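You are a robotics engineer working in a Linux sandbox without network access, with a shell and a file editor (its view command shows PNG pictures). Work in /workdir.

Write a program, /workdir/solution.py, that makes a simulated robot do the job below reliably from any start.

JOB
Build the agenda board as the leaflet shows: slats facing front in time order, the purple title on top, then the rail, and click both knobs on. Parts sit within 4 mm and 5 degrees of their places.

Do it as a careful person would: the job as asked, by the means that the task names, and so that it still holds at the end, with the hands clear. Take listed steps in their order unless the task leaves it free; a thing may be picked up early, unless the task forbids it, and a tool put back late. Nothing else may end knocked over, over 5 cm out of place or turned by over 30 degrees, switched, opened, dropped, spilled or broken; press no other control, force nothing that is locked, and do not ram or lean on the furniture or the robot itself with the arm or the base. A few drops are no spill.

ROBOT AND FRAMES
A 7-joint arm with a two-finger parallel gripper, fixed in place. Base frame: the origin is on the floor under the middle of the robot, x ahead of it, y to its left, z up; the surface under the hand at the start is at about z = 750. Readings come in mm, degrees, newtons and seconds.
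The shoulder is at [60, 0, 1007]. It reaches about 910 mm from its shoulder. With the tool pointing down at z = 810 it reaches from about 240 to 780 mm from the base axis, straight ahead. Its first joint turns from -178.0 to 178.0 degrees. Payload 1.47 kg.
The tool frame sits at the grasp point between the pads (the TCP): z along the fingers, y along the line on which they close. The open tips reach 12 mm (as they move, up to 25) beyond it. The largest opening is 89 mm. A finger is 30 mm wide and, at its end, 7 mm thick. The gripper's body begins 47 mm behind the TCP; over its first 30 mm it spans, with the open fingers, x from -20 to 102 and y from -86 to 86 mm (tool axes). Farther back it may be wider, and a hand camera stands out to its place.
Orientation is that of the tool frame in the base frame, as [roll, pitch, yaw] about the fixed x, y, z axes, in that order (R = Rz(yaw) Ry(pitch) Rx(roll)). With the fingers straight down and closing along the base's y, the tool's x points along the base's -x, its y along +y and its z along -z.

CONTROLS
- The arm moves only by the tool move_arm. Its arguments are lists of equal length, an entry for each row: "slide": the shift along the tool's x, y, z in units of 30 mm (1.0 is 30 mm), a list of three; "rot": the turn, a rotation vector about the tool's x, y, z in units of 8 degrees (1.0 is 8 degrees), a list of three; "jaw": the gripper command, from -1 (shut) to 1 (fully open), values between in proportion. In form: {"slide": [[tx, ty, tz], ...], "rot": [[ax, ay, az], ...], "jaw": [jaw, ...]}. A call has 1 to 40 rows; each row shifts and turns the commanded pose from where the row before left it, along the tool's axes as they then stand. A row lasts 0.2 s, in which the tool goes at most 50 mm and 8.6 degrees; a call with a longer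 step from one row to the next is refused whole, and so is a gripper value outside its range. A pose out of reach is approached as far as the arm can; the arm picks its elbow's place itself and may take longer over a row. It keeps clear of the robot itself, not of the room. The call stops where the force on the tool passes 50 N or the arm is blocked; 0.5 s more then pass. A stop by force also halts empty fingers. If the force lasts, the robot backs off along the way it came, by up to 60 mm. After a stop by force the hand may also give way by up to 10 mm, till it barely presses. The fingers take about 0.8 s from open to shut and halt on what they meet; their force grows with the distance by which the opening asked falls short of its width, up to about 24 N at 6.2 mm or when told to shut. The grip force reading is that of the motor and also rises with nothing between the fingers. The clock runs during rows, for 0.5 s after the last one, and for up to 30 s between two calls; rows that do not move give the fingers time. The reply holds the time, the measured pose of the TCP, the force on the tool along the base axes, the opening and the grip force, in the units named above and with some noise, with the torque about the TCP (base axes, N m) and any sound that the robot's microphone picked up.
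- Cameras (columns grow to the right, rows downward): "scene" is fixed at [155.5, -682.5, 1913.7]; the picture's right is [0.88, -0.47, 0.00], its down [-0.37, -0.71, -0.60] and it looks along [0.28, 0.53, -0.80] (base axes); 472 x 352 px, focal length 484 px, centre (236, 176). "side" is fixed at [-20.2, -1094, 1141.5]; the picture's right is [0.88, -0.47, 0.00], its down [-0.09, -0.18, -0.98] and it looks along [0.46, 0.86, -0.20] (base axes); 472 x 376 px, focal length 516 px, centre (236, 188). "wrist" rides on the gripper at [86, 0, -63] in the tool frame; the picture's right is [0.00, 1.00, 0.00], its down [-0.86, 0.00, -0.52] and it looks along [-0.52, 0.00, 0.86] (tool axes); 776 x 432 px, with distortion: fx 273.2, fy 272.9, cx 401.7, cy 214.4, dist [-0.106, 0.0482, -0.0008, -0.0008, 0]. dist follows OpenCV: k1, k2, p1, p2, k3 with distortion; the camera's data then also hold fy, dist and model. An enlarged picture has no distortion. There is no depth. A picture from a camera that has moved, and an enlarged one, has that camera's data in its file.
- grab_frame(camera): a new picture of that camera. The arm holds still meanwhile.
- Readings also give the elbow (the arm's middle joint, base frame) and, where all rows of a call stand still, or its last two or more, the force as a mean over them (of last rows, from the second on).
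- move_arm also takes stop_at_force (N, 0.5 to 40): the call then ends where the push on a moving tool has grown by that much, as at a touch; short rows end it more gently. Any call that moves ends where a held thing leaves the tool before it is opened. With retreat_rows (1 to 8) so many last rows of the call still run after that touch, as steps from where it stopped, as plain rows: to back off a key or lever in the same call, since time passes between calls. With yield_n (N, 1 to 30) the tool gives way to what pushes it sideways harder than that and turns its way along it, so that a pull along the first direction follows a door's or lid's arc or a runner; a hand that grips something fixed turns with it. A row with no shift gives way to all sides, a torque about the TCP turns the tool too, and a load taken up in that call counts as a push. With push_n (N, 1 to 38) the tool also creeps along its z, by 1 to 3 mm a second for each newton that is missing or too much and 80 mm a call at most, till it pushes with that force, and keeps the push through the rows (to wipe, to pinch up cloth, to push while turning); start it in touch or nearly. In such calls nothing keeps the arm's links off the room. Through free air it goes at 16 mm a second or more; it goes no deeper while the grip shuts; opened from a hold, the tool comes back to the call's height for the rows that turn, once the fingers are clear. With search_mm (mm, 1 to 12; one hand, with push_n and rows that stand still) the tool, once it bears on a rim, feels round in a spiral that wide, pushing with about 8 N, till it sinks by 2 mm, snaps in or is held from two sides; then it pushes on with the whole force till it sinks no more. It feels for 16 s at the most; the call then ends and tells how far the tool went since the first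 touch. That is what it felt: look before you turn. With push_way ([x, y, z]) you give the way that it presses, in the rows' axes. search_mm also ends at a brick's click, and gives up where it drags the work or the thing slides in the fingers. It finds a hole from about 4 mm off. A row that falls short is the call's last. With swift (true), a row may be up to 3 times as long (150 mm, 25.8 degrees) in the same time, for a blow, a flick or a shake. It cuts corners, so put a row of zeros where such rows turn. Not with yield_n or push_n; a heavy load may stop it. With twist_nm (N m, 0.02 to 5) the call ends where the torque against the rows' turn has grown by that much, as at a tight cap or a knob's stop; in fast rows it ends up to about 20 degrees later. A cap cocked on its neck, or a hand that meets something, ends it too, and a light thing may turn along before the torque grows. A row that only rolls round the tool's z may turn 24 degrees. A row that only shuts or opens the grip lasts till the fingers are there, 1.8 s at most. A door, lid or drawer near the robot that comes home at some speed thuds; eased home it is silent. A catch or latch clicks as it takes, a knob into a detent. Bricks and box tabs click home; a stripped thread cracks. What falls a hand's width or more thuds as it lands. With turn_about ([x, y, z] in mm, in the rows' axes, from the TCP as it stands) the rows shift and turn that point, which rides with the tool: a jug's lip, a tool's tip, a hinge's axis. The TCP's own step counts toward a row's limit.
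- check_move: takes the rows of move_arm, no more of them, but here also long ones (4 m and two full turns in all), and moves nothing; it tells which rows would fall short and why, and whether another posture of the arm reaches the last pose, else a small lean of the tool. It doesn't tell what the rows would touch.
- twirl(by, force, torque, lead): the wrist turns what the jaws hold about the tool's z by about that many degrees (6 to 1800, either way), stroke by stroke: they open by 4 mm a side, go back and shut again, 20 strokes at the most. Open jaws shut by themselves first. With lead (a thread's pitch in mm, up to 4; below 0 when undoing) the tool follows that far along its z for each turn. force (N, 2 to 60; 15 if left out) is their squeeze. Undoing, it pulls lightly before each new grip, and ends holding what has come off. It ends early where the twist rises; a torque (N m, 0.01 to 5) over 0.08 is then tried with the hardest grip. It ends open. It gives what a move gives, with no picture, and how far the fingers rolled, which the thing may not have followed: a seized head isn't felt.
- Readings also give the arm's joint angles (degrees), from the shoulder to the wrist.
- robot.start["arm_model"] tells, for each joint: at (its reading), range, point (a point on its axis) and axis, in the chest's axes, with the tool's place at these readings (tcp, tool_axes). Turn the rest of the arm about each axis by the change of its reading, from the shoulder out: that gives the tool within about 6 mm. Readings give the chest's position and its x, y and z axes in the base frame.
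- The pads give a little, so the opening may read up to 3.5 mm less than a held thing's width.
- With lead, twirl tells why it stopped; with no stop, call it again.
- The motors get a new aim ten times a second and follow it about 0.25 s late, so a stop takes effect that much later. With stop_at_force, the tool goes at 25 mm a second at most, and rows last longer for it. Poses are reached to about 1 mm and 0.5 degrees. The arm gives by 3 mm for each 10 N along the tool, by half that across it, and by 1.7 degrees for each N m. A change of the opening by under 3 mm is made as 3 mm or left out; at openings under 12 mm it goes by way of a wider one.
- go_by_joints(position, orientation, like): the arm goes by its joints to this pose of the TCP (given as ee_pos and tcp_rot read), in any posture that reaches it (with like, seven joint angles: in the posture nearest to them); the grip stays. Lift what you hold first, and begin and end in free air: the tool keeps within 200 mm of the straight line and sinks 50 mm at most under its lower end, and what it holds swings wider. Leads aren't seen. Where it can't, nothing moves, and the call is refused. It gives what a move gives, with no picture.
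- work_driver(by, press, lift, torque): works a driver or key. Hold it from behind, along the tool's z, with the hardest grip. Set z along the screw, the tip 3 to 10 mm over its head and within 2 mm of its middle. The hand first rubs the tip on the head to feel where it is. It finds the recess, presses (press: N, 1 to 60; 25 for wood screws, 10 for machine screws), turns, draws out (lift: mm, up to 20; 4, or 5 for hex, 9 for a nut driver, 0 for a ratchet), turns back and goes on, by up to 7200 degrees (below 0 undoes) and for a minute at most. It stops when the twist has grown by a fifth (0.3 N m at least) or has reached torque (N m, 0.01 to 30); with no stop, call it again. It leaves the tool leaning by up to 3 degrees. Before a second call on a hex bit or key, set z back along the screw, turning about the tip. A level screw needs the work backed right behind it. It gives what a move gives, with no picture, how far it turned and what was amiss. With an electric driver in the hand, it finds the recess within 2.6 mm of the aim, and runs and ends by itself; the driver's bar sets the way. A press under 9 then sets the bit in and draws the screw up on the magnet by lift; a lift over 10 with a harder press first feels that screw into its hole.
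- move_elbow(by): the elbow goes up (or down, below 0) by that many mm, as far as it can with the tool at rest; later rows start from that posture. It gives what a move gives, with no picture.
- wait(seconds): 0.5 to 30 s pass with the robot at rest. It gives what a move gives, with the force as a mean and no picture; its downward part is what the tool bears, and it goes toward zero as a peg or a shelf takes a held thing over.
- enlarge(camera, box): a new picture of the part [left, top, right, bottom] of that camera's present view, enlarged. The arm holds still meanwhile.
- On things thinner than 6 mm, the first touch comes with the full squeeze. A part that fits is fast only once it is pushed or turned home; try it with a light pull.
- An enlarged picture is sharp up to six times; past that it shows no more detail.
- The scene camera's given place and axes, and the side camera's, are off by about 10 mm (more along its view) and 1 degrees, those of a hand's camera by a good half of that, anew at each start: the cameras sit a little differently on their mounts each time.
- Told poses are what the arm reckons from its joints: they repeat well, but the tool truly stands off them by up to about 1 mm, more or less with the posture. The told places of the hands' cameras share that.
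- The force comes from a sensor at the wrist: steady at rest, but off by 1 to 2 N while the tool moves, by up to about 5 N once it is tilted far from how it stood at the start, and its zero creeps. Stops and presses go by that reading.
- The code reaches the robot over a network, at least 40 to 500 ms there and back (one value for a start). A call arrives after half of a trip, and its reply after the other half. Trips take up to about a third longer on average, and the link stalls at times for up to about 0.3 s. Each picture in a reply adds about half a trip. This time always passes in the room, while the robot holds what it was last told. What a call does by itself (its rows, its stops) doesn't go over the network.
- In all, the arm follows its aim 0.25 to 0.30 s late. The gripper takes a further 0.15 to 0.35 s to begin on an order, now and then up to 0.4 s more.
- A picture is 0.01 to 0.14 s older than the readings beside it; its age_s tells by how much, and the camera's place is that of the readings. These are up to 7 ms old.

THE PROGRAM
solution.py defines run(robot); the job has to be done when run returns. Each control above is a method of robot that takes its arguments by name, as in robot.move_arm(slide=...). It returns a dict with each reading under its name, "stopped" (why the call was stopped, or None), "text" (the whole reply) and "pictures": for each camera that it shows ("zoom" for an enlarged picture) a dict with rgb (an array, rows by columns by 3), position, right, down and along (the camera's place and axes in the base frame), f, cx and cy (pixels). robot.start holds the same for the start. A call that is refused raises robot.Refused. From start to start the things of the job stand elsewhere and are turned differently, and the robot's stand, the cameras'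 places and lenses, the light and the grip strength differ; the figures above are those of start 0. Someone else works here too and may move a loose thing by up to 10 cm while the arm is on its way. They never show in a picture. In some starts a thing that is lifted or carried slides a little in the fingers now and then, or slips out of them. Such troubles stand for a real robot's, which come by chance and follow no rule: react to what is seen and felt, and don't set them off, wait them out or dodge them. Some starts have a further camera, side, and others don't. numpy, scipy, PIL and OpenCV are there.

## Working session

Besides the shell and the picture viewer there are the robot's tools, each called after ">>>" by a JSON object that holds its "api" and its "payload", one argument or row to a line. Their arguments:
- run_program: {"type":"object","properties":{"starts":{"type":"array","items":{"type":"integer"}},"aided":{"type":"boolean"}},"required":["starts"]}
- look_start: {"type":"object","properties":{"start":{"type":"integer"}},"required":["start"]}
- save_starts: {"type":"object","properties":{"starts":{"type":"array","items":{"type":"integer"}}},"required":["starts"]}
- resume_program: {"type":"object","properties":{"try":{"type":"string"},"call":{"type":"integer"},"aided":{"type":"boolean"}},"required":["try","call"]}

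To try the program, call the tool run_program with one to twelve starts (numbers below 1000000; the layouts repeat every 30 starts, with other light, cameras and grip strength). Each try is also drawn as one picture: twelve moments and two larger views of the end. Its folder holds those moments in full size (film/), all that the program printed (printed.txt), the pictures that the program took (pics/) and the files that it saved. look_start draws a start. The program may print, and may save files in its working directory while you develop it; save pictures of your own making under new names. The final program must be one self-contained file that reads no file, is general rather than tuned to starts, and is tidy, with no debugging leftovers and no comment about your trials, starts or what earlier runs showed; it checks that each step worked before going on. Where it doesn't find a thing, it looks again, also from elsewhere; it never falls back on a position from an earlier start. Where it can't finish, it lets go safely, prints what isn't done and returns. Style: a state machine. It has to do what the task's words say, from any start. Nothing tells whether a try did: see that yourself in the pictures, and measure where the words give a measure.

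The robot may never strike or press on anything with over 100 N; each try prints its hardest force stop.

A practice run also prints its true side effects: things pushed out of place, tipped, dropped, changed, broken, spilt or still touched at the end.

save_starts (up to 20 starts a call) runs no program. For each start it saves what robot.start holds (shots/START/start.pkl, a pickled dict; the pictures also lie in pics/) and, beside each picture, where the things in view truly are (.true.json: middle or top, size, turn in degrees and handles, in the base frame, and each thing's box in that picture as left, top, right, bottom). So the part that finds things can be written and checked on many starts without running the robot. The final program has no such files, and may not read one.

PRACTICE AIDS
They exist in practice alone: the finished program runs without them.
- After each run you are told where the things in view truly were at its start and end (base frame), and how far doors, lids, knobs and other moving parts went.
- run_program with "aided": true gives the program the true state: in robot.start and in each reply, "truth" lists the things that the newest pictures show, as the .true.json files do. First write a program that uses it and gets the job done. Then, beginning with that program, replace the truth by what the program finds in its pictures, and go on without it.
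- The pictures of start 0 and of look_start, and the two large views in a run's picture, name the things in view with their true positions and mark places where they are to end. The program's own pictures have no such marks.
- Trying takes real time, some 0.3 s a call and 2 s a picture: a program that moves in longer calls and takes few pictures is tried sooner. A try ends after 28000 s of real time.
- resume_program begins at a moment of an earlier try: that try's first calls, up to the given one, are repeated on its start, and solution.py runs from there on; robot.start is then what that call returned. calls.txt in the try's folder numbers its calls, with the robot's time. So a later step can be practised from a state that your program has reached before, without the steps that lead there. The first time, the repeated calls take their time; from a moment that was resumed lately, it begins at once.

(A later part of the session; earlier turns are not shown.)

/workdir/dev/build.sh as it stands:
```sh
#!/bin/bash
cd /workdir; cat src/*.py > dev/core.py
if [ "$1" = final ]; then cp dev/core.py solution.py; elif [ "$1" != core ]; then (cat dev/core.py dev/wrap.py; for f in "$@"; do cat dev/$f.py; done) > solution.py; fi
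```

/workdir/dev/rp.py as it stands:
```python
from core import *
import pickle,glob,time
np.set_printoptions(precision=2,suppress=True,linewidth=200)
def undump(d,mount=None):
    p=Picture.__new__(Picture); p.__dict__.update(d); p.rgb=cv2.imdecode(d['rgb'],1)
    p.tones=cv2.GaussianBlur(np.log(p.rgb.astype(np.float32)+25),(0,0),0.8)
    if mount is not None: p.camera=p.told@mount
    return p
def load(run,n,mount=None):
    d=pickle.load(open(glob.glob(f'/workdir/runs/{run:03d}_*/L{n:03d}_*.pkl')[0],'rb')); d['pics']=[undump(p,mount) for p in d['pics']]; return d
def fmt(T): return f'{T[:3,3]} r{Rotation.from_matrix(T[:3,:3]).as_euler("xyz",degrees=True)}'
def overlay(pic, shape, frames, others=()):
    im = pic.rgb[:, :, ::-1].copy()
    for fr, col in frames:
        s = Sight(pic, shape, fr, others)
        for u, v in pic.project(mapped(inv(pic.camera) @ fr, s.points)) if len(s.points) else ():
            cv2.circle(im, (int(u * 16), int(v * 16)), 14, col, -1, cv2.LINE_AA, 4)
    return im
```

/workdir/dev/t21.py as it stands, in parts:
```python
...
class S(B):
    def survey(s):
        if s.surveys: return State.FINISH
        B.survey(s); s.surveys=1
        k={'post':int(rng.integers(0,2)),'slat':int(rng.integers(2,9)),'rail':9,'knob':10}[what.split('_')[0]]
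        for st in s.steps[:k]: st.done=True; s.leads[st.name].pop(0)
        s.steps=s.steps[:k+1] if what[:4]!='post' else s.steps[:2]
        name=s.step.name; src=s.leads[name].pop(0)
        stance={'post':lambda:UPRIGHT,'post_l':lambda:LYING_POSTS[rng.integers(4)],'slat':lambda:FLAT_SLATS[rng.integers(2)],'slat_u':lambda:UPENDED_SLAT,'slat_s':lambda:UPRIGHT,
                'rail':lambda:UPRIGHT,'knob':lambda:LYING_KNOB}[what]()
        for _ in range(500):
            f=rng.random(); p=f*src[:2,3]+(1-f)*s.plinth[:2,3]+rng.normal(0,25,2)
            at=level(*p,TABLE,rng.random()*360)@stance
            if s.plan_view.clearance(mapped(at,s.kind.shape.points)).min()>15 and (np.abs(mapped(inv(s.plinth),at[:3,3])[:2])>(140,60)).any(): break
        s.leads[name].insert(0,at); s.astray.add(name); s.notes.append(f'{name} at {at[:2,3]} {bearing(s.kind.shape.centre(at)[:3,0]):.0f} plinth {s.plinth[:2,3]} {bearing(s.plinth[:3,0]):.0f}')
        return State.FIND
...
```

```bash
cd /workdir/dev && sed -i 's/ and (np.abs(mapped(inv(s.plinth),at\[:3,3\])\[:2\])>(140,60)).any(): break/ and gaps((at@s.kind.shape.boxes)[None],s.things())[0]>2: break/; s/min()>15/min()>0/' t21.py && (for w in slat slat_u rail; do echo $w; timeout 250 python3 t21.py $w 1 0 1; done > /tmp/a.txt 2>&1 &) ; for w in post_l post knob; do echo $w; timeout 200 python3 t21.py $w 1 0 1; done > /tmp/b.txt 2>&1; sleep 60; cat /tmp/a.txt /tmp/b.txt | grep -E '^[a-z_]+$|!|Error|worst' | cut -c1-300; wc -l /tmp/a.txt /tmp/b.txt
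```

```text
slat
1 9s purple at [497. 244.] -49 plinth [528. 186.] 175 !PLAN: the purple or its place is out of reach !Not done: purple 
2 6s blue at [657. 381.] 2 plinth [621. 288.] -177 !PLAN: the blue or its place is out of reach !Not done: blue 
6 8s purple at [540. 239.] 58 plinth [566. 149.] 59 !PLAN: the purple or its place is out of reach !Not done: purple 
10 4s green at [527. 302.] -75 plinth [567. 171.] 3 green*(t90 o30 l0.0 sp69) @[568. 159. 958.]z0 1.3s green*(t40 o0 l0 sp111) @[ 380. -160.  750.]z1 0.8s worst -3 ('FIND', 'green', array([ 312., -176.,  991.]), 187)
13 5s teal at [729. 324.] -64 plinth [634. 167.] -39 !PLAN: the teal or its place is out of reach !Not done: teal 
15 4s purple at [540. 110.] -174 plinth [475.  38.] -175 !PLAN: the purple or its place is out of reach !Not done: purple 
21 4s teal at [658. 209.] -16 plinth [677. 113.] 165 !PLAN: the teal or its place is out of reach !Not done: teal 
24 5s red at [482. 176.] 164 plinth [443.  36.] -108 !PLAN: the red or its place is out of reach !Not done: red 
slat_u
2 3s red at [605. 423.] 40 plinth [621. 288.] -177 !PLAN: the red or its place is out of reach !Not done: red 
6 6s purple at [474. 385.] 95 plinth [566. 149.] 59 purple*(t170 o8 l0.0 sp98) @[556. 155. 958.]z0 3.9s purple*(t40 o0 l0 sp94) @[ 380. -200.  750.]z1 0.9s worst -3 ('FIND', 'purple', array([ 293., -151., 1024.]), 187)
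8 3s red at [543. 222.] -157 plinth [520. 138.] 18 !PLAN: the red or its place is out of reach !Not done: red 
11 4s green at [589. 107.] -176 plinth [580.  23.] 179 !PLAN: the green or its place is out of reach !Not done: green 
13 55s orange at [467. 358.] 94 plinth [634. 167.] -39 orange*(t170 o8 l0.0 sp97) @[380. 120. 774.]z-1 3.9s orange*(t170 o8 l0.0 sp66) @[380. 120. 774.]z-1 5.7s @[380. 120. 774.]z-1 4.3s @[380. 120. 774.]z-1 4.8s @[380. 120. 774.]z-1 3.6s @[380. 120. 774.]z-1 4.0s @[380. 120. 774.]z-1 5.2s @[380. 12
16 3s blue at [551.  83.] 2 plinth [481.  -1.] 4 !PLAN: the blue or its place is out of reach !Not done: blue 
18 3s green at [501. 358.] 8 plinth [616. 261.] -12 !PLAN: the green or its place is out of reach !Not done: green 
19 4s yellow at [565. 130.] -6 plinth [545.  36.] -5 !PLAN: the yellow or its place is out of reach !Not done: yellow 
22 4s teal at [555. 227.] -2 plinth [519. 154.] -8 !PLAN: the teal or its place is out of reach !Not done: teal 
23 3s blue at [558. 223.] 152 plinth [545. 135.] 147 !PLAN: the blue or its place is out of reach !Not done: blue 
24 5s red at [447. 193.] 10 plinth [443.  36.] -108 !PLAN: the red or its place is out of reach !Not done: red 
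25 3s teal at [540. 234.] -20 plinth [475. 178.] 152 !PLAN: the teal or its place is out of reach !Not done: teal 
29 24s green at [537. 210.] -4 plinth [516.  20.] -93 green*(t170 o8 l0.0 sp126) @[ 380. -280.  774.]z-1 1.6s green*(t170 o8 l0.0 sp96) @[ 380. -280.  774.]z-1 1.7s @[ 380. -280.  774.]z-1 1.8s @[ 380. -280.  774.]z-1 1.9s !Not done: green 
rail
5 1s rail at [514. -29.] -20 plinth [483. 118.] 134 !PLAN: the rail or its place is out of reach !Not done: rail 
8 1s rail at [528.  37.] 28 plinth [520. 138.] 18 !PLAN: the rail or its place is out of reach !Not done: rail 
9 1s rail at [463. -51.] -162 plinth [423.  35.] -161 !PLAN: the rail or its place is out of reach !Not done: rail 
20 2s rail at [614.  -7.] 78 plinth [619.  56.] 1 !PLAN: the rail or its place is out of reach !Not done: rail 
22 1s rail at [537.  70.] -10 plinth [519. 154.] -8 !PLAN: the rail or its place is out of reach !Not done: rail 
24 1s rail at [ 464. -131.] -1 plinth [443.  36.] -108 !PLAN: the rail or its place is out of reach !Not done: rail 
25 1s rail at [476.  89.] -24 plinth [475. 178.] 152 !PLAN: the rail or its place is out of reach !Not done: rail 
post_l
2 2s post at [548. 210.] -1 plinth [621. 288.] -177 !PLAN: the post or its place is out of reach !Not done: post 
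4 1s post at [751.  79.] -165 plinth [586. 166.] 171 post*(t60 o22 l0.0 sp26) @[ 380. -320.  750.]z1 0.6s worst -6 ('PICK', 'post', array([605., 103., 930.]), 379)
5 2s post at [693. 109.] -134 plinth [483. 118.] 134 !PLAN: the post or its place is out of reach !Not done: post 
7 3s post at [755.  83.] 178 plinth [616. 170.] -7 !PLAN: the post or its place is out of reach !Not done: post 
11 2s post at [746. -95.] 176 plinth [580.  23.] 179 post*(t60 o22 l0.0 sp7) @[380. 200. 750.]z1 0.5s worst -2 ('SET_DOWN', 'post', array([577., -88., 930.]), 350)
20 2s post at [836. -22.] 179 plinth [619.  56.] 1 !PLAN: the post or its place is out of reach !Not done: post 
26 1s post at [510. -20.] -17 plinth [566.  76.] 151 !PLAN: the post or its place is out of reach !Not done: post 
post
knob
   93 /tmp/a.txt
   69 /tmp/b.txt
  162 total
```

```bash
cd /workdir/dev && ./build.sh && cp -r ../src ../tmp/src_019
```

```text
(no output)
```

>>> {"api": "run_program", "payload": {
  "starts": [62,64,65,68,100,101,102,103]
}}

```text
start 62: the program ran to its end; ended at 554 s after 301 calls; force stops 0; side effects: none; picture: runs/019_start62/film.png
truly, at the start (base frame, mm): agenda plinth middle [621.0, 288.0, 768.0], turned -177.0 degrees; grooved post middle [661.0, 163.0, 864.0], turned -54.0 degrees; grooved post middle [696.0, 115.0, 864.0], turned 126.0 degrees; blue slat middle [473.0, 511.0, 768.0], turned -113.0 degrees; teal slat middle [566.0, 471.0, 768.0], turned -113.0 degrees; green slat middle [410.0, 538.0, 768.0], turned -113.0 degrees; yellow slat middle [504.0, 497.0, 768.0], turned -113.0 degrees; orange slat middle [379.0, 551.0, 768.0], turned -113.0 degrees; red slat middle [535.0, 484.0, 768.0], turned -113.0 degrees; purple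 slat middle [441.0, 524.0, 768.0], turned -113.0 degrees; top rail middle [576.0, 19.0, 768.0], turned -90.0 degrees; black knob middle [682.0, 9.0, 763.0], turned 89.0 degrees; black knob middle [735.0, -103.0, 763.0], turned -110.0 degrees; rail rest middle [576.0, 19.0, 757.0], turned -90.0 degrees; post block middle [679.0, 139.0, 768.0], turned -54.0 degrees; red plug middle [598.0, -185.0, 756.0], turned -90.0 degrees
truly, at the end (base frame, mm): agenda plinth middle [621.0, 288.0, 768.0], turned -177.0 degrees; grooved post middle [515.0, 282.0, 866.0], turned 3.0 degrees; grooved post middle [726.0, 294.0, 866.0], turned -177.0 degrees; blue slat middle [620.0, 288.0, 798.0], turned -177.0 degrees; teal slat middle [621.0, 288.0, 822.0], turned -177.0 degrees; green slat middle [621.0, 288.0, 846.0], turned -177.0 degrees; yellow slat middle [621.0, 288.0, 870.0], turned -177.0 degrees; orange slat middle [620.0, 288.0, 894.0], turned -177.0 degrees; red slat middle [621.0, 288.0, 918.0], turned -177.0 degrees; purple slat middle [621.0, 288.0, 942.0], turned -177.0 degrees; top rail middle [620.0, 288.0, 959.0], turned -177.0 degrees; black knob middle [511.0, 282.0, 976.0], turned 92.0 degrees; black knob middle [730.0, 295.0, 976.0], turned -32.0 degrees; slat rack middle [472.0, 511.0, 757.0], turned -113.0 degrees; post block middle [679.0, 139.0, 768.0], turned -54.0 degrees; rail rest middle [576.0, 19.0, 757.0], turned -90.0 degrees
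The agenda board is built.

start 64: the program ran to its end; ended at 555 s after 315 calls; force stops 0; side effects: none; picture: runs/019_start64/film.png
truly, at the start (base frame, mm): agenda plinth middle [586.0, 166.0, 768.0], turned 171.0 degrees; grooved post middle [696.0, -10.0, 864.0], turned -86.0 degrees; grooved post middle [700.0, -70.0, 864.0], turned 94.0 degrees; blue slat middle [492.0, 364.0, 768.0], turned -94.0 degrees; teal slat middle [594.0, 357.0, 768.0], turned -94.0 degrees; green slat middle [425.0, 368.0, 768.0], turned -94.0 degrees; yellow slat middle [526.0, 361.0, 768.0], turned -94.0 degrees; orange slat middle [391.0, 370.0, 768.0], turned -94.0 degrees; red slat middle [560.0, 359.0, 768.0], turned -94.0 degrees; purple slat middle [458.0, 366.0, 768.0], turned -94.0 degrees; top rail middle [558.0, -119.0, 768.0], turned -59.0 degrees; black knob middle [762.0, -184.0, 763.0], turned 96.0 degrees; black knob middle [768.0, -293.0, 763.0], turned 69.0 degrees; rail rest middle [558.0, -119.0, 757.0], turned -59.0 degrees; red plug middle [598.0, -385.0, 756.0], turned -90.0 degrees; post block middle [698.0, -40.0, 768.0], turned -86.0 degrees
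truly, at the end (base frame, mm): agenda plinth middle [586.0, 166.0, 768.0], turned 171.0 degrees; grooved post middle [481.0, 182.0, 866.0], turned -9.0 degrees; grooved post middle [691.0, 150.0, 866.0], turned 171.0 degrees; blue slat middle [587.0, 166.0, 798.0], turned 171.0 degrees; teal slat middle [587.0, 166.0, 822.0], turned 171.0 degrees; green slat middle [587.0, 166.0, 846.0], turned 171.0 degrees; yellow slat middle [587.0, 166.0, 870.0], turned 171.0 degrees; orange slat middle [587.0, 166.0, 894.0], turned 171.0 degrees; red slat middle [587.0, 166.0, 918.0], turned 171.0 degrees; purple slat middle [587.0, 166.0, 942.0], turned 171.0 degrees; top rail middle [585.0, 166.0, 959.0], turned -9.0 degrees; black knob middle [477.0, 183.0, 976.0], turned 102.0 degrees; black knob middle [695.0, 149.0, 976.0], turned 105.0 degrees; slat rack middle [494.0, 363.0, 757.0], turned -94.0 degrees
FIND: the knob was not found
The agenda board is built.

start 65: the program ran to its end; ended at 753 s after 396 calls; force stops 0; side effects: none; picture: runs/019_start65/film.png
truly, at the start (base frame, mm): agenda plinth middle [483.0, 118.0, 768.0], turned 134.0 degrees; grooved post middle [683.0, -11.0, 864.0], turned -55.0 degrees; grooved post middle [717.0, -60.0, 864.0], turned 125.0 degrees; blue slat middle [618.0, 388.0, 768.0], turned -90.0 degrees; teal slat middle [720.0, 388.0, 768.0], turned -90.0 degrees; green slat middle [550.0, 388.0, 768.0], turned -90.0 degrees; yellow slat middle [652.0, 388.0, 768.0], turned -90.0 degrees; orange slat middle [516.0, 388.0, 768.0], turned -90.0 degrees; red slat middle [686.0, 388.0, 768.0], turned -90.0 degrees; purple slat middle [584.0, 388.0, 768.0], turned -90.0 degrees; top rail middle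 [524.0, -187.0, 768.0], turned -113.0 degrees; black knob middle [775.0, -135.0, 763.0], turned -8.0 degrees; black knob middle [708.0, -222.0, 763.0], turned 102.0 degrees; rail rest middle [524.0, -187.0, 757.0], turned -113.0 degrees; post block middle [700.0, -36.0, 768.0], turned -55.0 degrees
truly, at the end (base frame, mm): agenda plinth middle [483.0, 118.0, 768.0], turned 134.0 degrees; grooved post middle [409.0, 195.0, 866.0], turned -46.0 degrees; grooved post middle [556.0, 41.0, 866.0], turned 134.0 degrees; blue slat middle [482.0, 119.0, 798.0], turned 134.0 degrees; teal slat middle [483.0, 119.0, 822.0], turned 134.0 degrees; green slat middle [483.0, 119.0, 846.0], turned 134.0 degrees; yellow slat middle [483.0, 118.0, 870.0], turned 133.0 degrees; orange slat middle [482.0, 119.0, 894.0], turned 133.0 degrees; red slat middle [482.0, 119.0, 918.0], turned 133.0 degrees; purple slat middle [483.0, 118.0, 942.0], turned 133.0 degrees; top rail middle [483.0, 119.0, 959.0], turned 134.0 degrees; black knob middle [406.0, 199.0, 976.0], turned -40.0 degrees; black knob middle [559.0, 38.0, 976.0], turned 71.0 degrees; slat rack middle [618.0, 388.0, 757.0], turned -90.0 degrees
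INSERT: the rail has slid in the fingers
INSERT: the rail has slid in the fingers
FIND: the knob was not found
The agenda board is built.

start 68: the program ran to its end; ended at 672 s after 352 calls; force stops 0; side effects: none; picture: runs/019_start68/film.png
truly, at the start (base frame, mm): agenda plinth middle [520.0, 138.0, 768.0], turned 17.0 degrees; grooved post middle [660.0, -36.0, 864.0], turned -74.0 degrees; grooved post middle [676.0, -94.0, 864.0], turned 106.0 degrees; blue slat middle [538.0, 456.0, 768.0], turned -92.0 degrees; teal slat middle [640.0, 452.0, 768.0], turned -92.0 degrees; green slat middle [470.0, 458.0, 768.0], turned -92.0 degrees; yellow slat middle [572.0, 454.0, 768.0], turned -92.0 degrees; orange slat middle [436.0, 459.0, 768.0], turned -92.0 degrees; red slat middle [606.0, 453.0, 768.0], turned -92.0 degrees; purple slat middle [504.0, 457.0, 768.0], turned -92.0 degrees; top rail middle [504.0, -146.0, 768.0], turned -105.0 degrees; black knob middle [629.0, -161.0, 763.0], turned 114.0 degrees; black knob middle [685.0, -230.0, 763.0], turned -168.0 degrees; rail rest middle [504.0, -146.0, 757.0], turned -105.0 degrees; post block middle [668.0, -65.0, 768.0], turned -74.0 degrees
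truly, at the end (base frame, mm): agenda plinth middle [520.0, 138.0, 768.0], turned 17.0 degrees; grooved post middle [419.0, 106.0, 866.0], turned 18.0 degrees; grooved post middle [621.0, 170.0, 866.0], turned -163.0 degrees; blue slat middle [520.0, 138.0, 798.0], turned 17.0 degrees; teal slat middle [521.0, 138.0, 822.0], turned 17.0 degrees; green slat middle [521.0, 138.0, 846.0], turned 17.0 degrees; yellow slat middle [521.0, 138.0, 870.0], turned 17.0 degrees; orange slat middle [521.0, 138.0, 894.0], turned 18.0 degrees; red slat middle [521.0, 138.0, 918.0], turned 18.0 degrees; purple slat middle [521.0, 138.0, 942.0], turned 18.0 degrees; top rail middle [519.0, 137.0, 959.0], turned 18.0 degrees; black knob middle [415.0, 105.0, 976.0], turned 101.0 degrees; black knob middle [625.0, 171.0, 976.0], turned -120.0 degrees; rail rest middle [504.0, -146.0, 757.0], turned -105.0 degrees; post block middle [668.0, -65.0, 768.0], turned -74.0 degrees
The agenda board is built.

start 100: the program ran to its end; ended at 925 s after 457 calls; force stops 0; side effects: none; picture: runs/019_start100/film.png
truly, at the start (base frame, mm): agenda plinth middle [567.0, 172.0, 768.0], turned 3.0 degrees; grooved post middle [778.0, -57.0, 864.0], turned -114.0 degrees; grooved post middle [753.0, -112.0, 864.0], turned 66.0 degrees; blue slat middle [571.0, 355.0, 768.0], turned -91.0 degrees; teal slat middle [673.0, 353.0, 768.0], turned -91.0 degrees; green slat middle [503.0, 356.0, 768.0], turned -91.0 degrees; yellow slat middle [605.0, 354.0, 768.0], turned -91.0 degrees; orange slat middle [469.0, 356.0, 768.0], turned -91.0 degrees; red slat middle [639.0, 354.0, 768.0], turned -91.0 degrees; purple slat middle [537.0, 355.0, 768.0], turned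 -91.0 degrees; top rail middle [559.0, -197.0, 768.0], turned -86.0 degrees; black knob middle [725.0, -220.0, 763.0], turned 114.0 degrees; black knob middle [642.0, -304.0, 763.0], turned 113.0 degrees; rail rest middle [559.0, -197.0, 757.0], turned -86.0 degrees; red plug middle [598.0, -385.0, 756.0], turned -90.0 degrees; grey plug middle [598.0, -475.0, 756.0], turned -90.0 degrees
truly, at the end (base frame, mm): agenda plinth middle [567.0, 172.0, 768.0], turned 3.0 degrees; grooved post middle [460.0, 167.0, 866.0], turned 3.0 degrees; grooved post middle [673.0, 176.0, 866.0], turned -177.0 degrees; blue slat middle [567.0, 171.0, 798.0], turned 3.0 degrees; teal slat middle [567.0, 171.0, 822.0], turned 3.0 degrees; green slat middle [566.0, 172.0, 846.0], turned 3.0 degrees; yellow slat middle [566.0, 172.0, 870.0], turned 3.0 degrees; orange slat middle [566.0, 172.0, 894.0], turned 3.0 degrees; red slat middle [566.0, 171.0, 918.0], turned 2.0 degrees; purple slat middle [566.0, 171.0, 942.0], turned 2.0 degrees; top rail middle [566.0, 171.0, 959.0], turned 2.0 degrees; black knob middle [677.0, 176.0, 976.0], turned 131.0 degrees; black knob middle [459.0, 80.0, 765.0], turned 24.0 degrees; slat rack middle [573.0, 355.0, 757.0], turned -91.0 degrees; agenda board leaflet middle [838.0, 319.0, 883.0], turned -91.0 degrees; post block middle [765.0, -85.0, 768.0], turned -114.0 degrees
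GAUGE: the teal slipped out
CARRY: the arm was stopped on its way
CARRY: the arm was stopped on its way
solution.py:1332: UserWarning: Gimbal lock detected. Setting third angle to zero since it is not possible to uniquely determine all angles.
  at, support = locate(pictures, shape, at, span, sigma, board, shape.centre(at), tones)
PLAN: the knob or its place is out of reach
PLAN: the knob or its place is out of reach
PLAN: the knob or its place is out of reach
PLAN: the knob or its place is out of reach
PLAN: the knob or its place is out of reach
PLAN: the knob or its place is out of reach
PLAN: the knob or its place is out of reach
PLAN: the knob or its place is out of reach
PLAN: the knob or its place is out of reach
PLAN: the knob or its place is out of reach
PLAN: the knob or its place is out of reach
Not done: knob

start 101: the program ran to its end; ended at 493 s after 279 calls; force stops 0; side effects: none; picture: runs/019_start101/film.png
truly, at the start (base frame, mm): agenda plinth middle [580.0, 23.0, 768.0], turned 179.0 degrees; grooved post middle [621.0, -119.0, 864.0], turned -70.0 degrees; grooved post middle [642.0, -175.0, 864.0], turned 110.0 degrees; blue slat middle [621.0, 351.0, 768.0], turned -92.0 degrees; teal slat middle [723.0, 347.0, 768.0], turned -92.0 degrees; green slat middle [553.0, 353.0, 768.0], turned -92.0 degrees; yellow slat middle [655.0, 349.0, 768.0], turned -92.0 degrees; orange slat middle [519.0, 354.0, 768.0], turned -92.0 degrees; red slat middle [689.0, 348.0, 768.0], turned -92.0 degrees; purple slat middle [587.0, 352.0, 768.0], turned -92.0 degrees; top rail middle [430.0, -265.0, 768.0], turned -103.0 degrees; black knob middle [611.0, -304.0, 763.0], turned 98.0 degrees; black knob middle [602.0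, -400.0, 763.0], turned 126.0 degrees; post block middle [632.0, -147.0, 768.0], turned -70.0 degrees; rail rest middle [430.0, -265.0, 757.0], turned -103.0 degrees
truly, at the end (base frame, mm): agenda plinth middle [580.0, 23.0, 768.0], turned 179.0 degrees; grooved post middle [621.0, -119.0, 864.0], turned -70.0 degrees; grooved post middle [379.0, 199.0, 858.0], turned -150.0 degrees; blue slat middle [621.0, 351.0, 768.0], turned -92.0 degrees; teal slat middle [723.0, 347.0, 768.0], turned -92.0 degrees; green slat middle [553.0, 353.0, 768.0], turned -92.0 degrees; yellow slat middle [655.0, 349.0, 768.0], turned -92.0 degrees; orange slat middle [519.0, 354.0, 768.0], turned -92.0 degrees; red slat middle [689.0, 348.0, 768.0], turned -92.0 degrees; purple slat middle [587.0, 352.0, 768.0], turned -92.0 degrees; top rail middle [430.0, -265.0, 768.0], turned -103.0 degrees; black knob middle [611.0, -304.0, 763.0], turned 98.0 degrees; black knob middle [602.0, -400.0, 763.0], turned 126.0 degrees; slat rack middle [621.0, 351.0, 757.0], turned -92.0 degrees
INSERT: the post stopped short of its place
INSERT: the post stopped short of its place
INSERT: the post stopped short of its place
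INSERT: the post stopped short of its place
INSERT: the post stopped short of its place
INSERT: the post stopped short of its place
INSERT: the post stopped short of its place
INSERT: the post stopped short of its place
INSERT: the post stopped short of its place
Not done: post, post, blue, teal, green, yellow, orange, red, purple, rail, knob, knob

start 102: the program ran to its end; ended at 614 s after 356 calls; force stops 0; side effects: none; picture: runs/019_start102/film.png
truly, at the start (base frame, mm): agenda plinth middle [584.0, 53.0, 768.0], turned 146.0 degrees; grooved post middle [816.0, -168.0, 864.0], turned -124.0 degrees; grooved post middle [782.0, -217.0, 864.0], turned 56.0 degrees; blue slat middle [614.0, 303.0, 768.0], turned -88.0 degrees; teal slat middle [716.0, 306.0, 768.0], turned -88.0 degrees; green slat middle [546.0, 301.0, 768.0], turned -88.0 degrees; yellow slat middle [648.0, 304.0, 768.0], turned -88.0 degrees; orange slat middle [512.0, 300.0, 768.0], turned -88.0 degrees; red slat middle [682.0, 305.0, 768.0], turned -88.0 degrees; purple slat middle [580.0, 302.0, 768.0], turned -88.0 degrees; top rail middle [489.0, -212.0, 768.0], turned -97.0 degrees; black knob middle [589.0, -253.0, 763.0], turned 86.0 degrees; black knob middle [665.0, -393.0, 763.0], turned 1.0 degrees; rail rest middle [489.0, -212.0, 757.0], turned -97.0 degrees; slat rack middle [614.0, 303.0, 757.0], turned -88.0 degrees
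truly, at the end (base frame, mm): agenda plinth middle [584.0, 53.0, 768.0], turned 146.0 degrees; grooved post middle [496.0, 112.0, 866.0], turned -34.0 degrees; grooved post middle [673.0, -6.0, 866.0], turned 146.0 degrees; blue slat middle [584.0, 54.0, 798.0], turned 146.0 degrees; teal slat middle [585.0, 53.0, 822.0], turned 146.0 degrees; green slat middle [585.0, 53.0, 846.0], turned 146.0 degrees; yellow slat middle [585.0, 52.0, 870.0], turned 146.0 degrees; orange slat middle [585.0, 53.0, 894.0], turned 146.0 degrees; red slat middle [585.0, 53.0, 918.0], turned 146.0 degrees; purple slat middle [584.0, 53.0, 942.0], turned 146.0 degrees; top rail middle [584.0, 54.0, 959.0], turned -34.0 degrees; black knob middle [492.0, 114.0, 976.0], turned 83.0 degrees; black knob middle [676.0, -8.0, 976.0], turned -3.0 degrees; slat rack middle [616.0, 303.0, 757.0], turned -88.0 degrees
INSERT: the purple stopped short of its place
INSERT: the purple stopped short of its place
INSERT: the purple stopped short of its place
The agenda board is built.

start 103: the program ran to its end; ended at 683 s after 307 calls; force stops 0; side effects: none; picture: runs/019_start103/film.png
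truly, at the start (base frame, mm): agenda plinth middle [634.0, 167.0, 768.0], turned -39.0 degrees; grooved post middle [649.0, -26.0, 864.0], turned -107.0 degrees; grooved post middle [631.0, -83.0, 864.0], turned 73.0 degrees; blue slat middle [546.0, 420.0, 768.0], turned -87.0 degrees; teal slat middle [648.0, 425.0, 768.0], turned -87.0 degrees; green slat middle [478.0, 417.0, 768.0], turned -87.0 degrees; yellow slat middle [580.0, 422.0, 768.0], turned -87.0 degrees; orange slat middle [444.0, 415.0, 768.0], turned -87.0 degrees; red slat middle [614.0, 423.0, 768.0], turned -87.0 degrees; purple slat middle [512.0, 418.0, 768.0], turned -87.0 degrees; top rail middle [460.0, -145.0, 768.0], turned -107.0 degrees; black knob middle [611.0, -197.0, 763.0], turned -71.0 degrees; black knob middle [715.0, -262.0, 763.0], turned 156.0 degrees; slat rack middle [546.0, 420.0, 757.0], turned -87.0 degrees
truly, at the end (base frame, mm): agenda plinth middle [634.0, 167.0, 768.0], turned -39.0 degrees; grooved post middle [717.0, 101.0, 866.0], turned 141.0 degrees; grooved post middle [551.0, 234.0, 866.0], turned -39.0 degrees; blue slat middle [634.0, 167.0, 798.0], turned -39.0 degrees; teal slat middle [635.0, 167.0, 822.0], turned -39.0 degrees; green slat middle [635.0, 167.0, 846.0], turned -39.0 degrees; yellow slat middle [634.0, 167.0, 870.0], turned -39.0 degrees; orange slat middle [634.0, 167.0, 894.0], turned -39.0 degrees; red slat middle [634.0, 167.0, 918.0], turned -39.0 degrees; purple slat middle [634.0, 167.0, 942.0], turned -39.0 degrees; top rail middle [634.0, 167.0, 959.0], turned -39.0 degrees; black knob middle [721.0, 98.0, 976.0], turned -95.0 degrees; black knob middle [548.0, 236.0, 976.0], turned 132.0 degrees; post block middle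 [640.0, -55.0, 768.0], turned -107.0 degrees; slat rack middle [545.0, 420.0, 757.0], turned -88.0 degrees; rail rest middle [460.0, -145.0, 757.0], turned -107.0 degrees
The agenda board is built.
```

```bash
cd /workdir/dev && cat lg.sh; f=../runs/019_start101/log.txt; grep -n "calib\|==" $f | head -30; awk '/== PICK post/{c++} c==1' $f | head -60 | cut -c1-200
```

```text
#!/bin/bash
# lg.sh run from_regex nlines
grep -A${3:-30} -m1 -E "$2" /workdir/runs/$1/log.txt | sed -E 's/ j\[[^]]*\] e\[[^]]*\]//; s/  +/ /g; s/, /,/g; s/\[ /[/g; s/ [0-9.]+s$//' | grep -v -E "^ route" | cut -c1-${4:-150}
1:== SURVEY post call 0 real 0
8:== STUDY post call 5 real 10
26:  calib [-1.31  2.67  5.25] [-0.17 -0.17  0.26] [580.18  24.94 750.15] r[ -0.    -0.   179.03] 0.99
45:== FIND post call 13 real 122
56:== PLAN post call 17 real 143
58:== PICK post call 17 real 143
67:== GAUGE post call 23 real 154
71:== CARRY post call 25 real 157
76:== INSERT post call 28 real 165
98:== RECOVER post call 46 real 194
100:== GAUGE post call 47 real 195
106:== CARRY post call 49 real 201
109:== INSERT post call 50 real 206
133:== RECOVER post call 68 real 239
135:== GAUGE post call 69 real 241
141:== CARRY post call 71 real 245
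144:== INSERT post call 72 real 250
168:== RECOVER post call 90 real 282
170:== SET_DOWN post call 91 real 283
175:== GAUGE post call 94 real 290
185:== FIND post call 100 real 304
197:== PLAN post call 105 real 316
199:== PICK post call 105 real 316
208:== GAUGE post call 111 real 327
212:== CARRY post call 113 real 330
216:== INSERT post call 115 real 335
237:== RECOVER post call 132 real 361
239:== GAUGE post call 133 real 362
245:== CARRY post call 135 real 367
248:== INSERT post call 136 real 369
== PICK post call 17 real 143
   #18 64.8 move1  [504.3, -94.8, 1034.4] [-179.9, -34.7, -12.2] F[-0.1, -0.1, 0.1] w34.4 j[-41, -30, 28, 145, 28, 30, -20] e[-5, 89, 1284]  
  route [array([ 641., -174., 1009.])] 0.0s
   #19 67.5 move10  [641.9, -173.3, 1009.5] [179.9, -19.9, -69.9] F[0.1, 0.3, 0.3] w34.4 j[-56, 28, 59, 90, -45, 72, 81] e[188, -111, 1252]  
   #20 enlarge [339, 187, 468, 299] (436, 776, 3) f1046.8
  L009_POST sup 0.88 d [-0.46 -0.25  0.3 ] r [ 0.05 -0.02  0.2 ] at [ 642.01 -174.09  756.05] r[ -0.08  -0.12 110.42] 0.6s
   #21 71.9 move14 4 [642.0, -175.1, 944.2] [179.9, -20.0, -69.8] F[0.0, 0.1, 0.1] w34.4 j[-56, 32, 56, 96, -50, 65, 86] e[196, -124, 1241]  
   #22 73.6 move1  [641.9, -175.2, 944.5] [179.9, -20.0, -69.3] F[0.2, 0.0, 0.0] w18.0 j[-56, 32, 56, 96, -50, 65, 85] e[195, -124, 1242]  
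   #23 76.0 move8 12 [642.0, -175.1, 983.9] [179.9, -20.0, -69.3] F[0.0, -0.1, -1.1] w18.0 j[-56, 29, 58, 93, -46, 68, 82] e[189, -115, 1249]  
== GAUGE post call 23 real 154
   #24 enlarge [337, 184, 467, 256] (436, 776, 3) f1616.5
   #25 enlarge [342, 194, 471, 413] (436, 776, 3) f517.8
  L010_POST sup 0.86 d [ 0.2  -0.08  0.71] r [ 0.19 -0.19  0.08] at [ 641.86 -173.62  794.74] r[ -0.09  -0.31 110.59] 0.9s
== CARRY post call 25 real 157
  route [array([ 572., -175., 1034.]), array([ 576.,   25., 1000.]), array([ 646.,   25., 1000.])] 0.6s
   #26 79.0 move3  [571.9, -175.8, 1033.1] [179.8, -20.0, -69.3] F[-0.1, -0.1, -1.4] w18.0 j[-78, 9, 70, 106, -29, 64, 71] e[121, -53, 1294]  
   #27 81.7 move9  [575.4, 23.8, 1000.0] [-179.7, -20.1, -0.8] F[-0.3, 0.2, -0.8] w18.0 j[-56, -11, 57, 124, 13, 42, -6] e[82, 46, 1300]  
   #28 83.1 move2  [645.9, 24.3, 1000.0] [179.9, -20.0, -0.6] F[0.2, 0.1, -0.8] w18.0 j[-55, 15, 63, 109, -22, 46, 18] e[155, -55, 1284]  
== INSERT post call 28 real 165
   #29 enlarge [337, 141, 467, 240] (436, 776, 3) f1188.6
   #30 enlarge [346, 193, 476, 407] (436, 776, 3) f530.1
  L011_POST sup 0.81 d [-0.63 -1.36 -0.45] r [ 0.21 -0.11  0.13] at [644.95  24.96 811.27] r[ -0.14  -0.31 179.1 ] 0.8s
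  L012_PLINTH sup 1.00 d [-0.1  -0.13  0.33] r [-0.    0.01 -0.  ] at [580.08  24.82 750.5 ] r[  0.    -0.01 179.03] 0.0s
   #31 87.5 move11 4 [685.0, 23.4, 979.4] [179.8, -20.4, -0.5] F[-0.1, 0.3, -1.1] w18.0 j[-45, 25, 55, 101, -31, 47, 22] e[197, -75, 1260]  
   #32 88.7 move2  [685.4, 24.4, 978.7] [179.8, -20.4, -0.5] F[-0.1, 0.1, -0.8] w18.0 j[-44, 25, 55, 101, -31, 47, 23] e[198, -75, 1260]  
   #33 90.2 move7 5 [685.3, 25.8, 974.9] [179.8, -20.4, -0.6] F[-0.2, 0.1, 0.5] w18.0 j[-44, 25, 54, 101, -31, 46, 23] e[199, -75, 1259]  stopped in row 3: the force on the tool changed by as much as 
   #34 91.6 move7 9 [685.7, 25.7, 974.9] [179.8, -20.4, -0.5] F[0.0, 0.1, 0.5] w18.0 j[-44, 25, 54, 101, -31, 46, 23] e[199, -74, 1260]  stopped in row 3: the force on the tool changed by as much as w
   #35 92.8 move2  [686.7, 24.6, 978.5] [179.8, -20.4, -0.5] F[0.0, 0.2, -1.2] w18.0 j[-44, 25, 54, 100, -30, 47, 22] e[199, -74, 1260]  
   #36 94.2 move7 5 [687.1, 25.3, 974.9] [179.8, -20.5, -0.5] F[0.2, 0.0, 0.5] w18.0 j[-43, 25, 54, 101, -31, 46, 23] e[200, -74, 1259]  stopped in row 3: the force on the tool changed by as much as w
   #37 95.7 move7 9 [687.1, 25.5, 974.9] [179.8, -20.5, -0.5] F[0.2, 0.0, 0.5] w18.0 j[-43, 25, 53, 101, -30, 46, 22] e[200, -73, 1259]  stopped in row 3: the force on the tool changed by as much as w
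   #38 96.9 move2  [683.5, 24.8, 978.6] [179.8, -20.4, -0.6] F[-0.2, 0.1, -1.2] w18.0 j[-44, 24, 54, 101, -30, 46, 22] e[196, -72, 1262]  
   #39 98.3 move7 5 [684.1, 25.0, 975.1] [179.7, -20.5, -0.5] F[0.2, -0.1, 0.5] w18.0 j[-43, 24, 53, 102, -30, 46, 22] e[197, -72, 1261]  stopped in row 3: the force on the tool changed by as much as 
   #40 99.8 move7 9 [684.9, 25.1, 975.1] [179.9, -20.4, -0.6] F[0.1, 0.1, 0.5] w18.0 j[-43, 24, 53, 101, -30, 46, 22] e[198, -71, 1261]  stopped in row 4: the force on the tool changed by as much as w
   #41 100.9 move2  [685.2, 27.0, 978.9] [179.8, -20.4, -0.5] F[-0.1, 0.0, -1.1] w18.0 j[-43, 24, 53, 101, -30, 46, 22] e[197, -70, 1261]  
   #42 102.3 move7 5 [685.9, 26.6, 975.1] [179.8, -20.4, -0.6] F[0.3, 0.0, 0.4] w18.0 j[-42, 24, 52, 101, -30, 46, 22] e[199, -70, 1261]  stopped in row 3: the force on the tool changed by as much as 
   #43 103.8 move7 9 [685.7, 27.5, 975.0] [179.7, -20.3, -0.5] F[0.1, -0.2, 0.8] w18.0 j[-42, 24, 52, 101, -30, 46, 22] e[199, -70, 1261]  stopped in row 3: the force on the tool changed by as much as
   #44 105.1 move2  [685.0, 23.6, 978.0] [179.8, -20.4, -0.5] F[-0.2, 0.2, -0.9] w18.0 j[-43, 24, 52, 101, -29, 46, 21] e[197, -70, 1262]  
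   #45 106.5 move7 5 [685.6, 24.1, 974.1] [179.7, -20.5, -0.5] F[0.2, 0.1, 0.1] w18.0 j[-42, 24, 52, 101, -29, 45, 22] e[198, -70, 1261]  stopped in row 4: the force on the tool changed by as much as 
   #46 107.9 move6 9 [685.4, 23.7, 973.9] [179.8, -20.5, -0.6] F[0.4, -0.1, 0.5] w18.0 j[-42, 24, 52, 101, -29, 45, 21] e[198, -69, 1262]  stopped in row 3: the force on the tool changed by as much as
!! TROUBLE INSERT the post stopped short of its place
== RECOVER post call 46 real 194
   #47 108.9 move1  [685.0, 23.1, 983.4] [179.8, -20.3, -0.6] F[-0.3, 0.0, -1.0] w18.0 j[-42, 23, 52, 101, -28, 47, 21] e[195, -68, 1263]  
== GAUGE post call 47 real 195
   #48 enlarge [339, 183, 468, 255] (436, 776, 3) f1630.9
   #49 enlarge [350, 194, 479, 408] (436, 776, 3) f529.8
  L013_POST sup 0.62 d [ 1.24 -2.07  0.17] r [-0.45 -0.78  0.05] at [684.4   21.84 794.66] r[  0.68  -0.79 178.96] 0.5s
  L014_POST sup 0.56 d [-5.97 -2.07 11.66] r [ 0.19  2.48 -0.04] at [687.98  23.89 783.3 ] r[  0.01   2.46 179.06] 2.4s
  L015_POST sup 0.57 d [-0.2   0.8   0.58] r [-0.01 -1.05 -0.09] at [682.22  24.63 794.51] r[ -0.02  -0.65 179.55] 1.0s
== CARRY post call 49 real 201
  route [array([ 644.,   25., 1000.])] 0.0s
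   #50 114.4 move2  [643.7, 23.7, 1000.3] [-179.2, -21.2, -0.9] F[0.1, -0.4, -0.7] w18.0 j[-53, 12, 59, 111, -16, 43, 14] e[148, -42, 1288]  
== INSERT post call 50 real 206
   #51 enlarge [340, 143, 469, 241] (436, 776, 3) f1200.7
   #52 enlarge [350, 194, 479, 397] (436, 776, 3) f560.4
  L016_POST sup 0.68 d [-0.08 -2.45 -0.61] r [-0.06 -1.55 -0.03] at [641.04  24.82 811.91] r[  0.03  -1.54 178.93] 0.7s
  L017_POST sup 0.50 d [-9.29 -1.99 21.47] r [-0.13  6.97  0.05] at [660.3   24.18 791.33] r[  0.02   6.98 178.74] 1.3s
  L018_POST sup 0.59 d [0.68 0.94 0.98] r [-0.61 -2.1   0.05] at [640.5   26.31 810.4 ] r[ -0.35  -0.87 179.46] 1.0s
  L019_PLINTH sup 1.00 d [-0.35 -0.1   0.6 ] r [-0.    0.01 -0.  ] at [579.83  24.85 750.77] r[  0.    -0.01 179.02] 0.2s
   #53 120.6 move11 4 [682.2, 24.5, 978.1] [-179.3, -22.6, -0.7] F[0.0, 0.1, -1.0] w18.0 j[-44, 21, 52, 105, -27, 41, 20] e[187, -65, 1268]  
   #54 121.8 move2  [682.7, 25.4, 978.9] [-179.3, -22.6, -0.7] F[0.1, 0.2, -1.0] w18.0 j[-44, 21, 52, 104, -27, 41, 20] e[188, -65, 1268]  
```

```bash
cd /workdir/dev && cat ov.py; python3 ov.py 019_start101:10 019_start101:11 019_start101:13 019_start101:16 && ls ../runs/019_start101 | head -20; sed -n 8,44p ../runs/019_start101/log.txt | cut -c1-170
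```

```text
# overlays of all pictures of given locate records: ov.py run:Lnnn ...
from rp import *
import core,sys
ims=[]
for a in sys.argv[1:]:
    r,n=a.split(':'); f=glob.glob(f'/workdir/runs/{r}/L{int(n):03d}_*.pkl')[0]; d=pickle.load(open(f,'rb')); sh=getattr(core,d['shape'])
    for p in map(undump,d['pics']):
        im=overlay(p,sh,[(d['guess'],(0,0,255)),(d['at'],(0,255,0))],d['others'])
        cv2.putText(im,a+" %.2f"%d["sup"],(4,14),0,.5,(0,255,255)); ims.append(cv2.resize(im,(776,436)))
n=2 if len(ims)<=6 else 3
if n==3: ims=[cv2.resize(i,(517,290),interpolation=cv2.INTER_AREA) for i in ims]
while len(ims)%n: ims.append(ims[0]*0)
cv2.imwrite('../tmp/a.png',np.vstack([np.hstack(ims[i:i+n]) for i in range(0,len(ims),n)]))
L001_PLINTH.jpg
L001_PLINTH.pkl
L002_PLINTH.jpg
L002_PLINTH.pkl
L003_PLINTH.jpg
L003_PLINTH.pkl
L004_PLINTH.jpg
L004_PLINTH.pkl
L005_POST.jpg
L005_POST.pkl
L006_POST.jpg
L006_POST.pkl
L007_POST.jpg
L007_POST.pkl
L008_POST.jpg
L008_POST.pkl
L009_POST.jpg
L009_POST.pkl
L010_POST.jpg
L010_POST.pkl
== STUDY post call 5 real 10
  spot dark (587,23,179) (478,23,0) (695,24,179) (850,25,78) (763,-67,132) 4.1s
  route [array([ 549.,  137., 1082.])] 0.0s
   #6 13.8 move7  [548.7, 137.0, 1082.1] [-180.0, 0.1, 61.6] F[0.1, -0.1, 0.3] w88.8 j[-3, 6, 20, 91, -2, 83, -44] e[142, 14, 1293]  
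   #7 enlarge [336, 69, 589, 259] (436, 776, 3) f593.0
  L001_PLINTH sup 0.98 d [ 1.57 -6.65  2.24] r [-0.01  0.08  0.38] at [585.46  29.37 752.24] r[ -0.01   0.08 179.34] 3.3s
  route [array([ 442.,   96., 1060.])] 0.1s
   #8 20.2 move22  [442.6, 95.7, 1060.3] [-180.0, -16.2, -95.3] F[0.1, -0.1, 0.0] w88.8 j[-15, -14, 33, 114, -8, 84, 114] e[42, 34, 1302]  
   #9 enlarge [161, 72, 418, 222] (436, 776, 3) f749.2
  L002_PLINTH sup 1.00 d [7.35 8.7  4.61] r [ 0.15 -0.38 -0.05] at [577.88  20.7  754.61] r[  0.15  -0.38 179.29] 3.7s
  route [array([ 534.,  -91., 1082.])] 0.1s
   #10 23.8 move7  [534.6, -91.5, 1081.2] [179.9, 0.1, -57.7] F[-0.1, 0.6, -0.3] w88.8 j[-21, 1, 11, 97, 0, 82, 47] e[117, -12, 1299]  
   #11 enlarge [207, 65, 445, 254] (436, 776, 3) f596.9
  L003_PLINTH sup 1.00 d [0.46 5.93 3.16] r [0.23 0.09 0.01] at [581.17  19.04 753.16] r[  0.23   0.09 179.33] 4.7s
  route [array([ 679.,  -30., 1053.])] 0.1s
   #12 30.7 move23  [678.7, -29.8, 1053.4] [180.0, -22.5, 101.9] F[0.1, 0.0, -0.2] w88.8 j[-22, 46, 26, 41, 4, 102, -104] e[293, -68, 1179]  
   #13 enlarge [209, 74, 469, 245] (436, 776, 3) f659.9
  L004_PLINTH sup 0.99 d [ 0.29 -6.38  5.07] r [-0.14  0.22 -0.01] at [581.36  29.47 755.07] r[ -0.14   0.22 179.31] 4.8s
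  calib [-1.31  2.67  5.25] [-0.17 -0.17  0.26] [580.18  24.94 750.15] r[ -0.    -0.   179.03] 0.99
  print 0.425
  print 0.0
  print 0.0
  print 0.0
  print 0.0
  print 0.0
  print 0.036
  print 0.0
  spot wood (630,-147,115) (516,316,83) (630,-103,83) (519,394,83) (673,287,0) 3.5s
  spot metal (430,-261,76) (409,-360,79) (451,-118,85) (604,-556,0) (495,-547,171) 9.9s
  spot black (598,-391,0) (607,-298,0) (664,-460,0) (457,86,0) (454,-22,0) 2.0s
  spot blue (620,355,89) (619,274,89) (622,436,89) (847,295,72) (816,201,72) 14.8s
  spot teal (722,350,89) (724,431,89) (726,248,97) (851,292,77) (832,207,77) 12.2s
  spot green (551,353,89) (550,272,89) (551,466,95) (857,291,77) (839,209,77) 9.2s
  spot yellow (653,345,89) (655,426,89) (646,264,83) (673,514,77) (629,167,77) 5.0s
  spot orange (518,345,89) (517,264,89) (520,426,89) (613,418,178) (680,336,89) 5.0s
  spot red (686,345,89) (685,264,89) (689,426,92) (643,-479,172) (679,183,86) 5.9s
  spot purple (587,356,89) (589,437,89) (586,275,89) (575,194,83) (591,518,89) 5.4s
```

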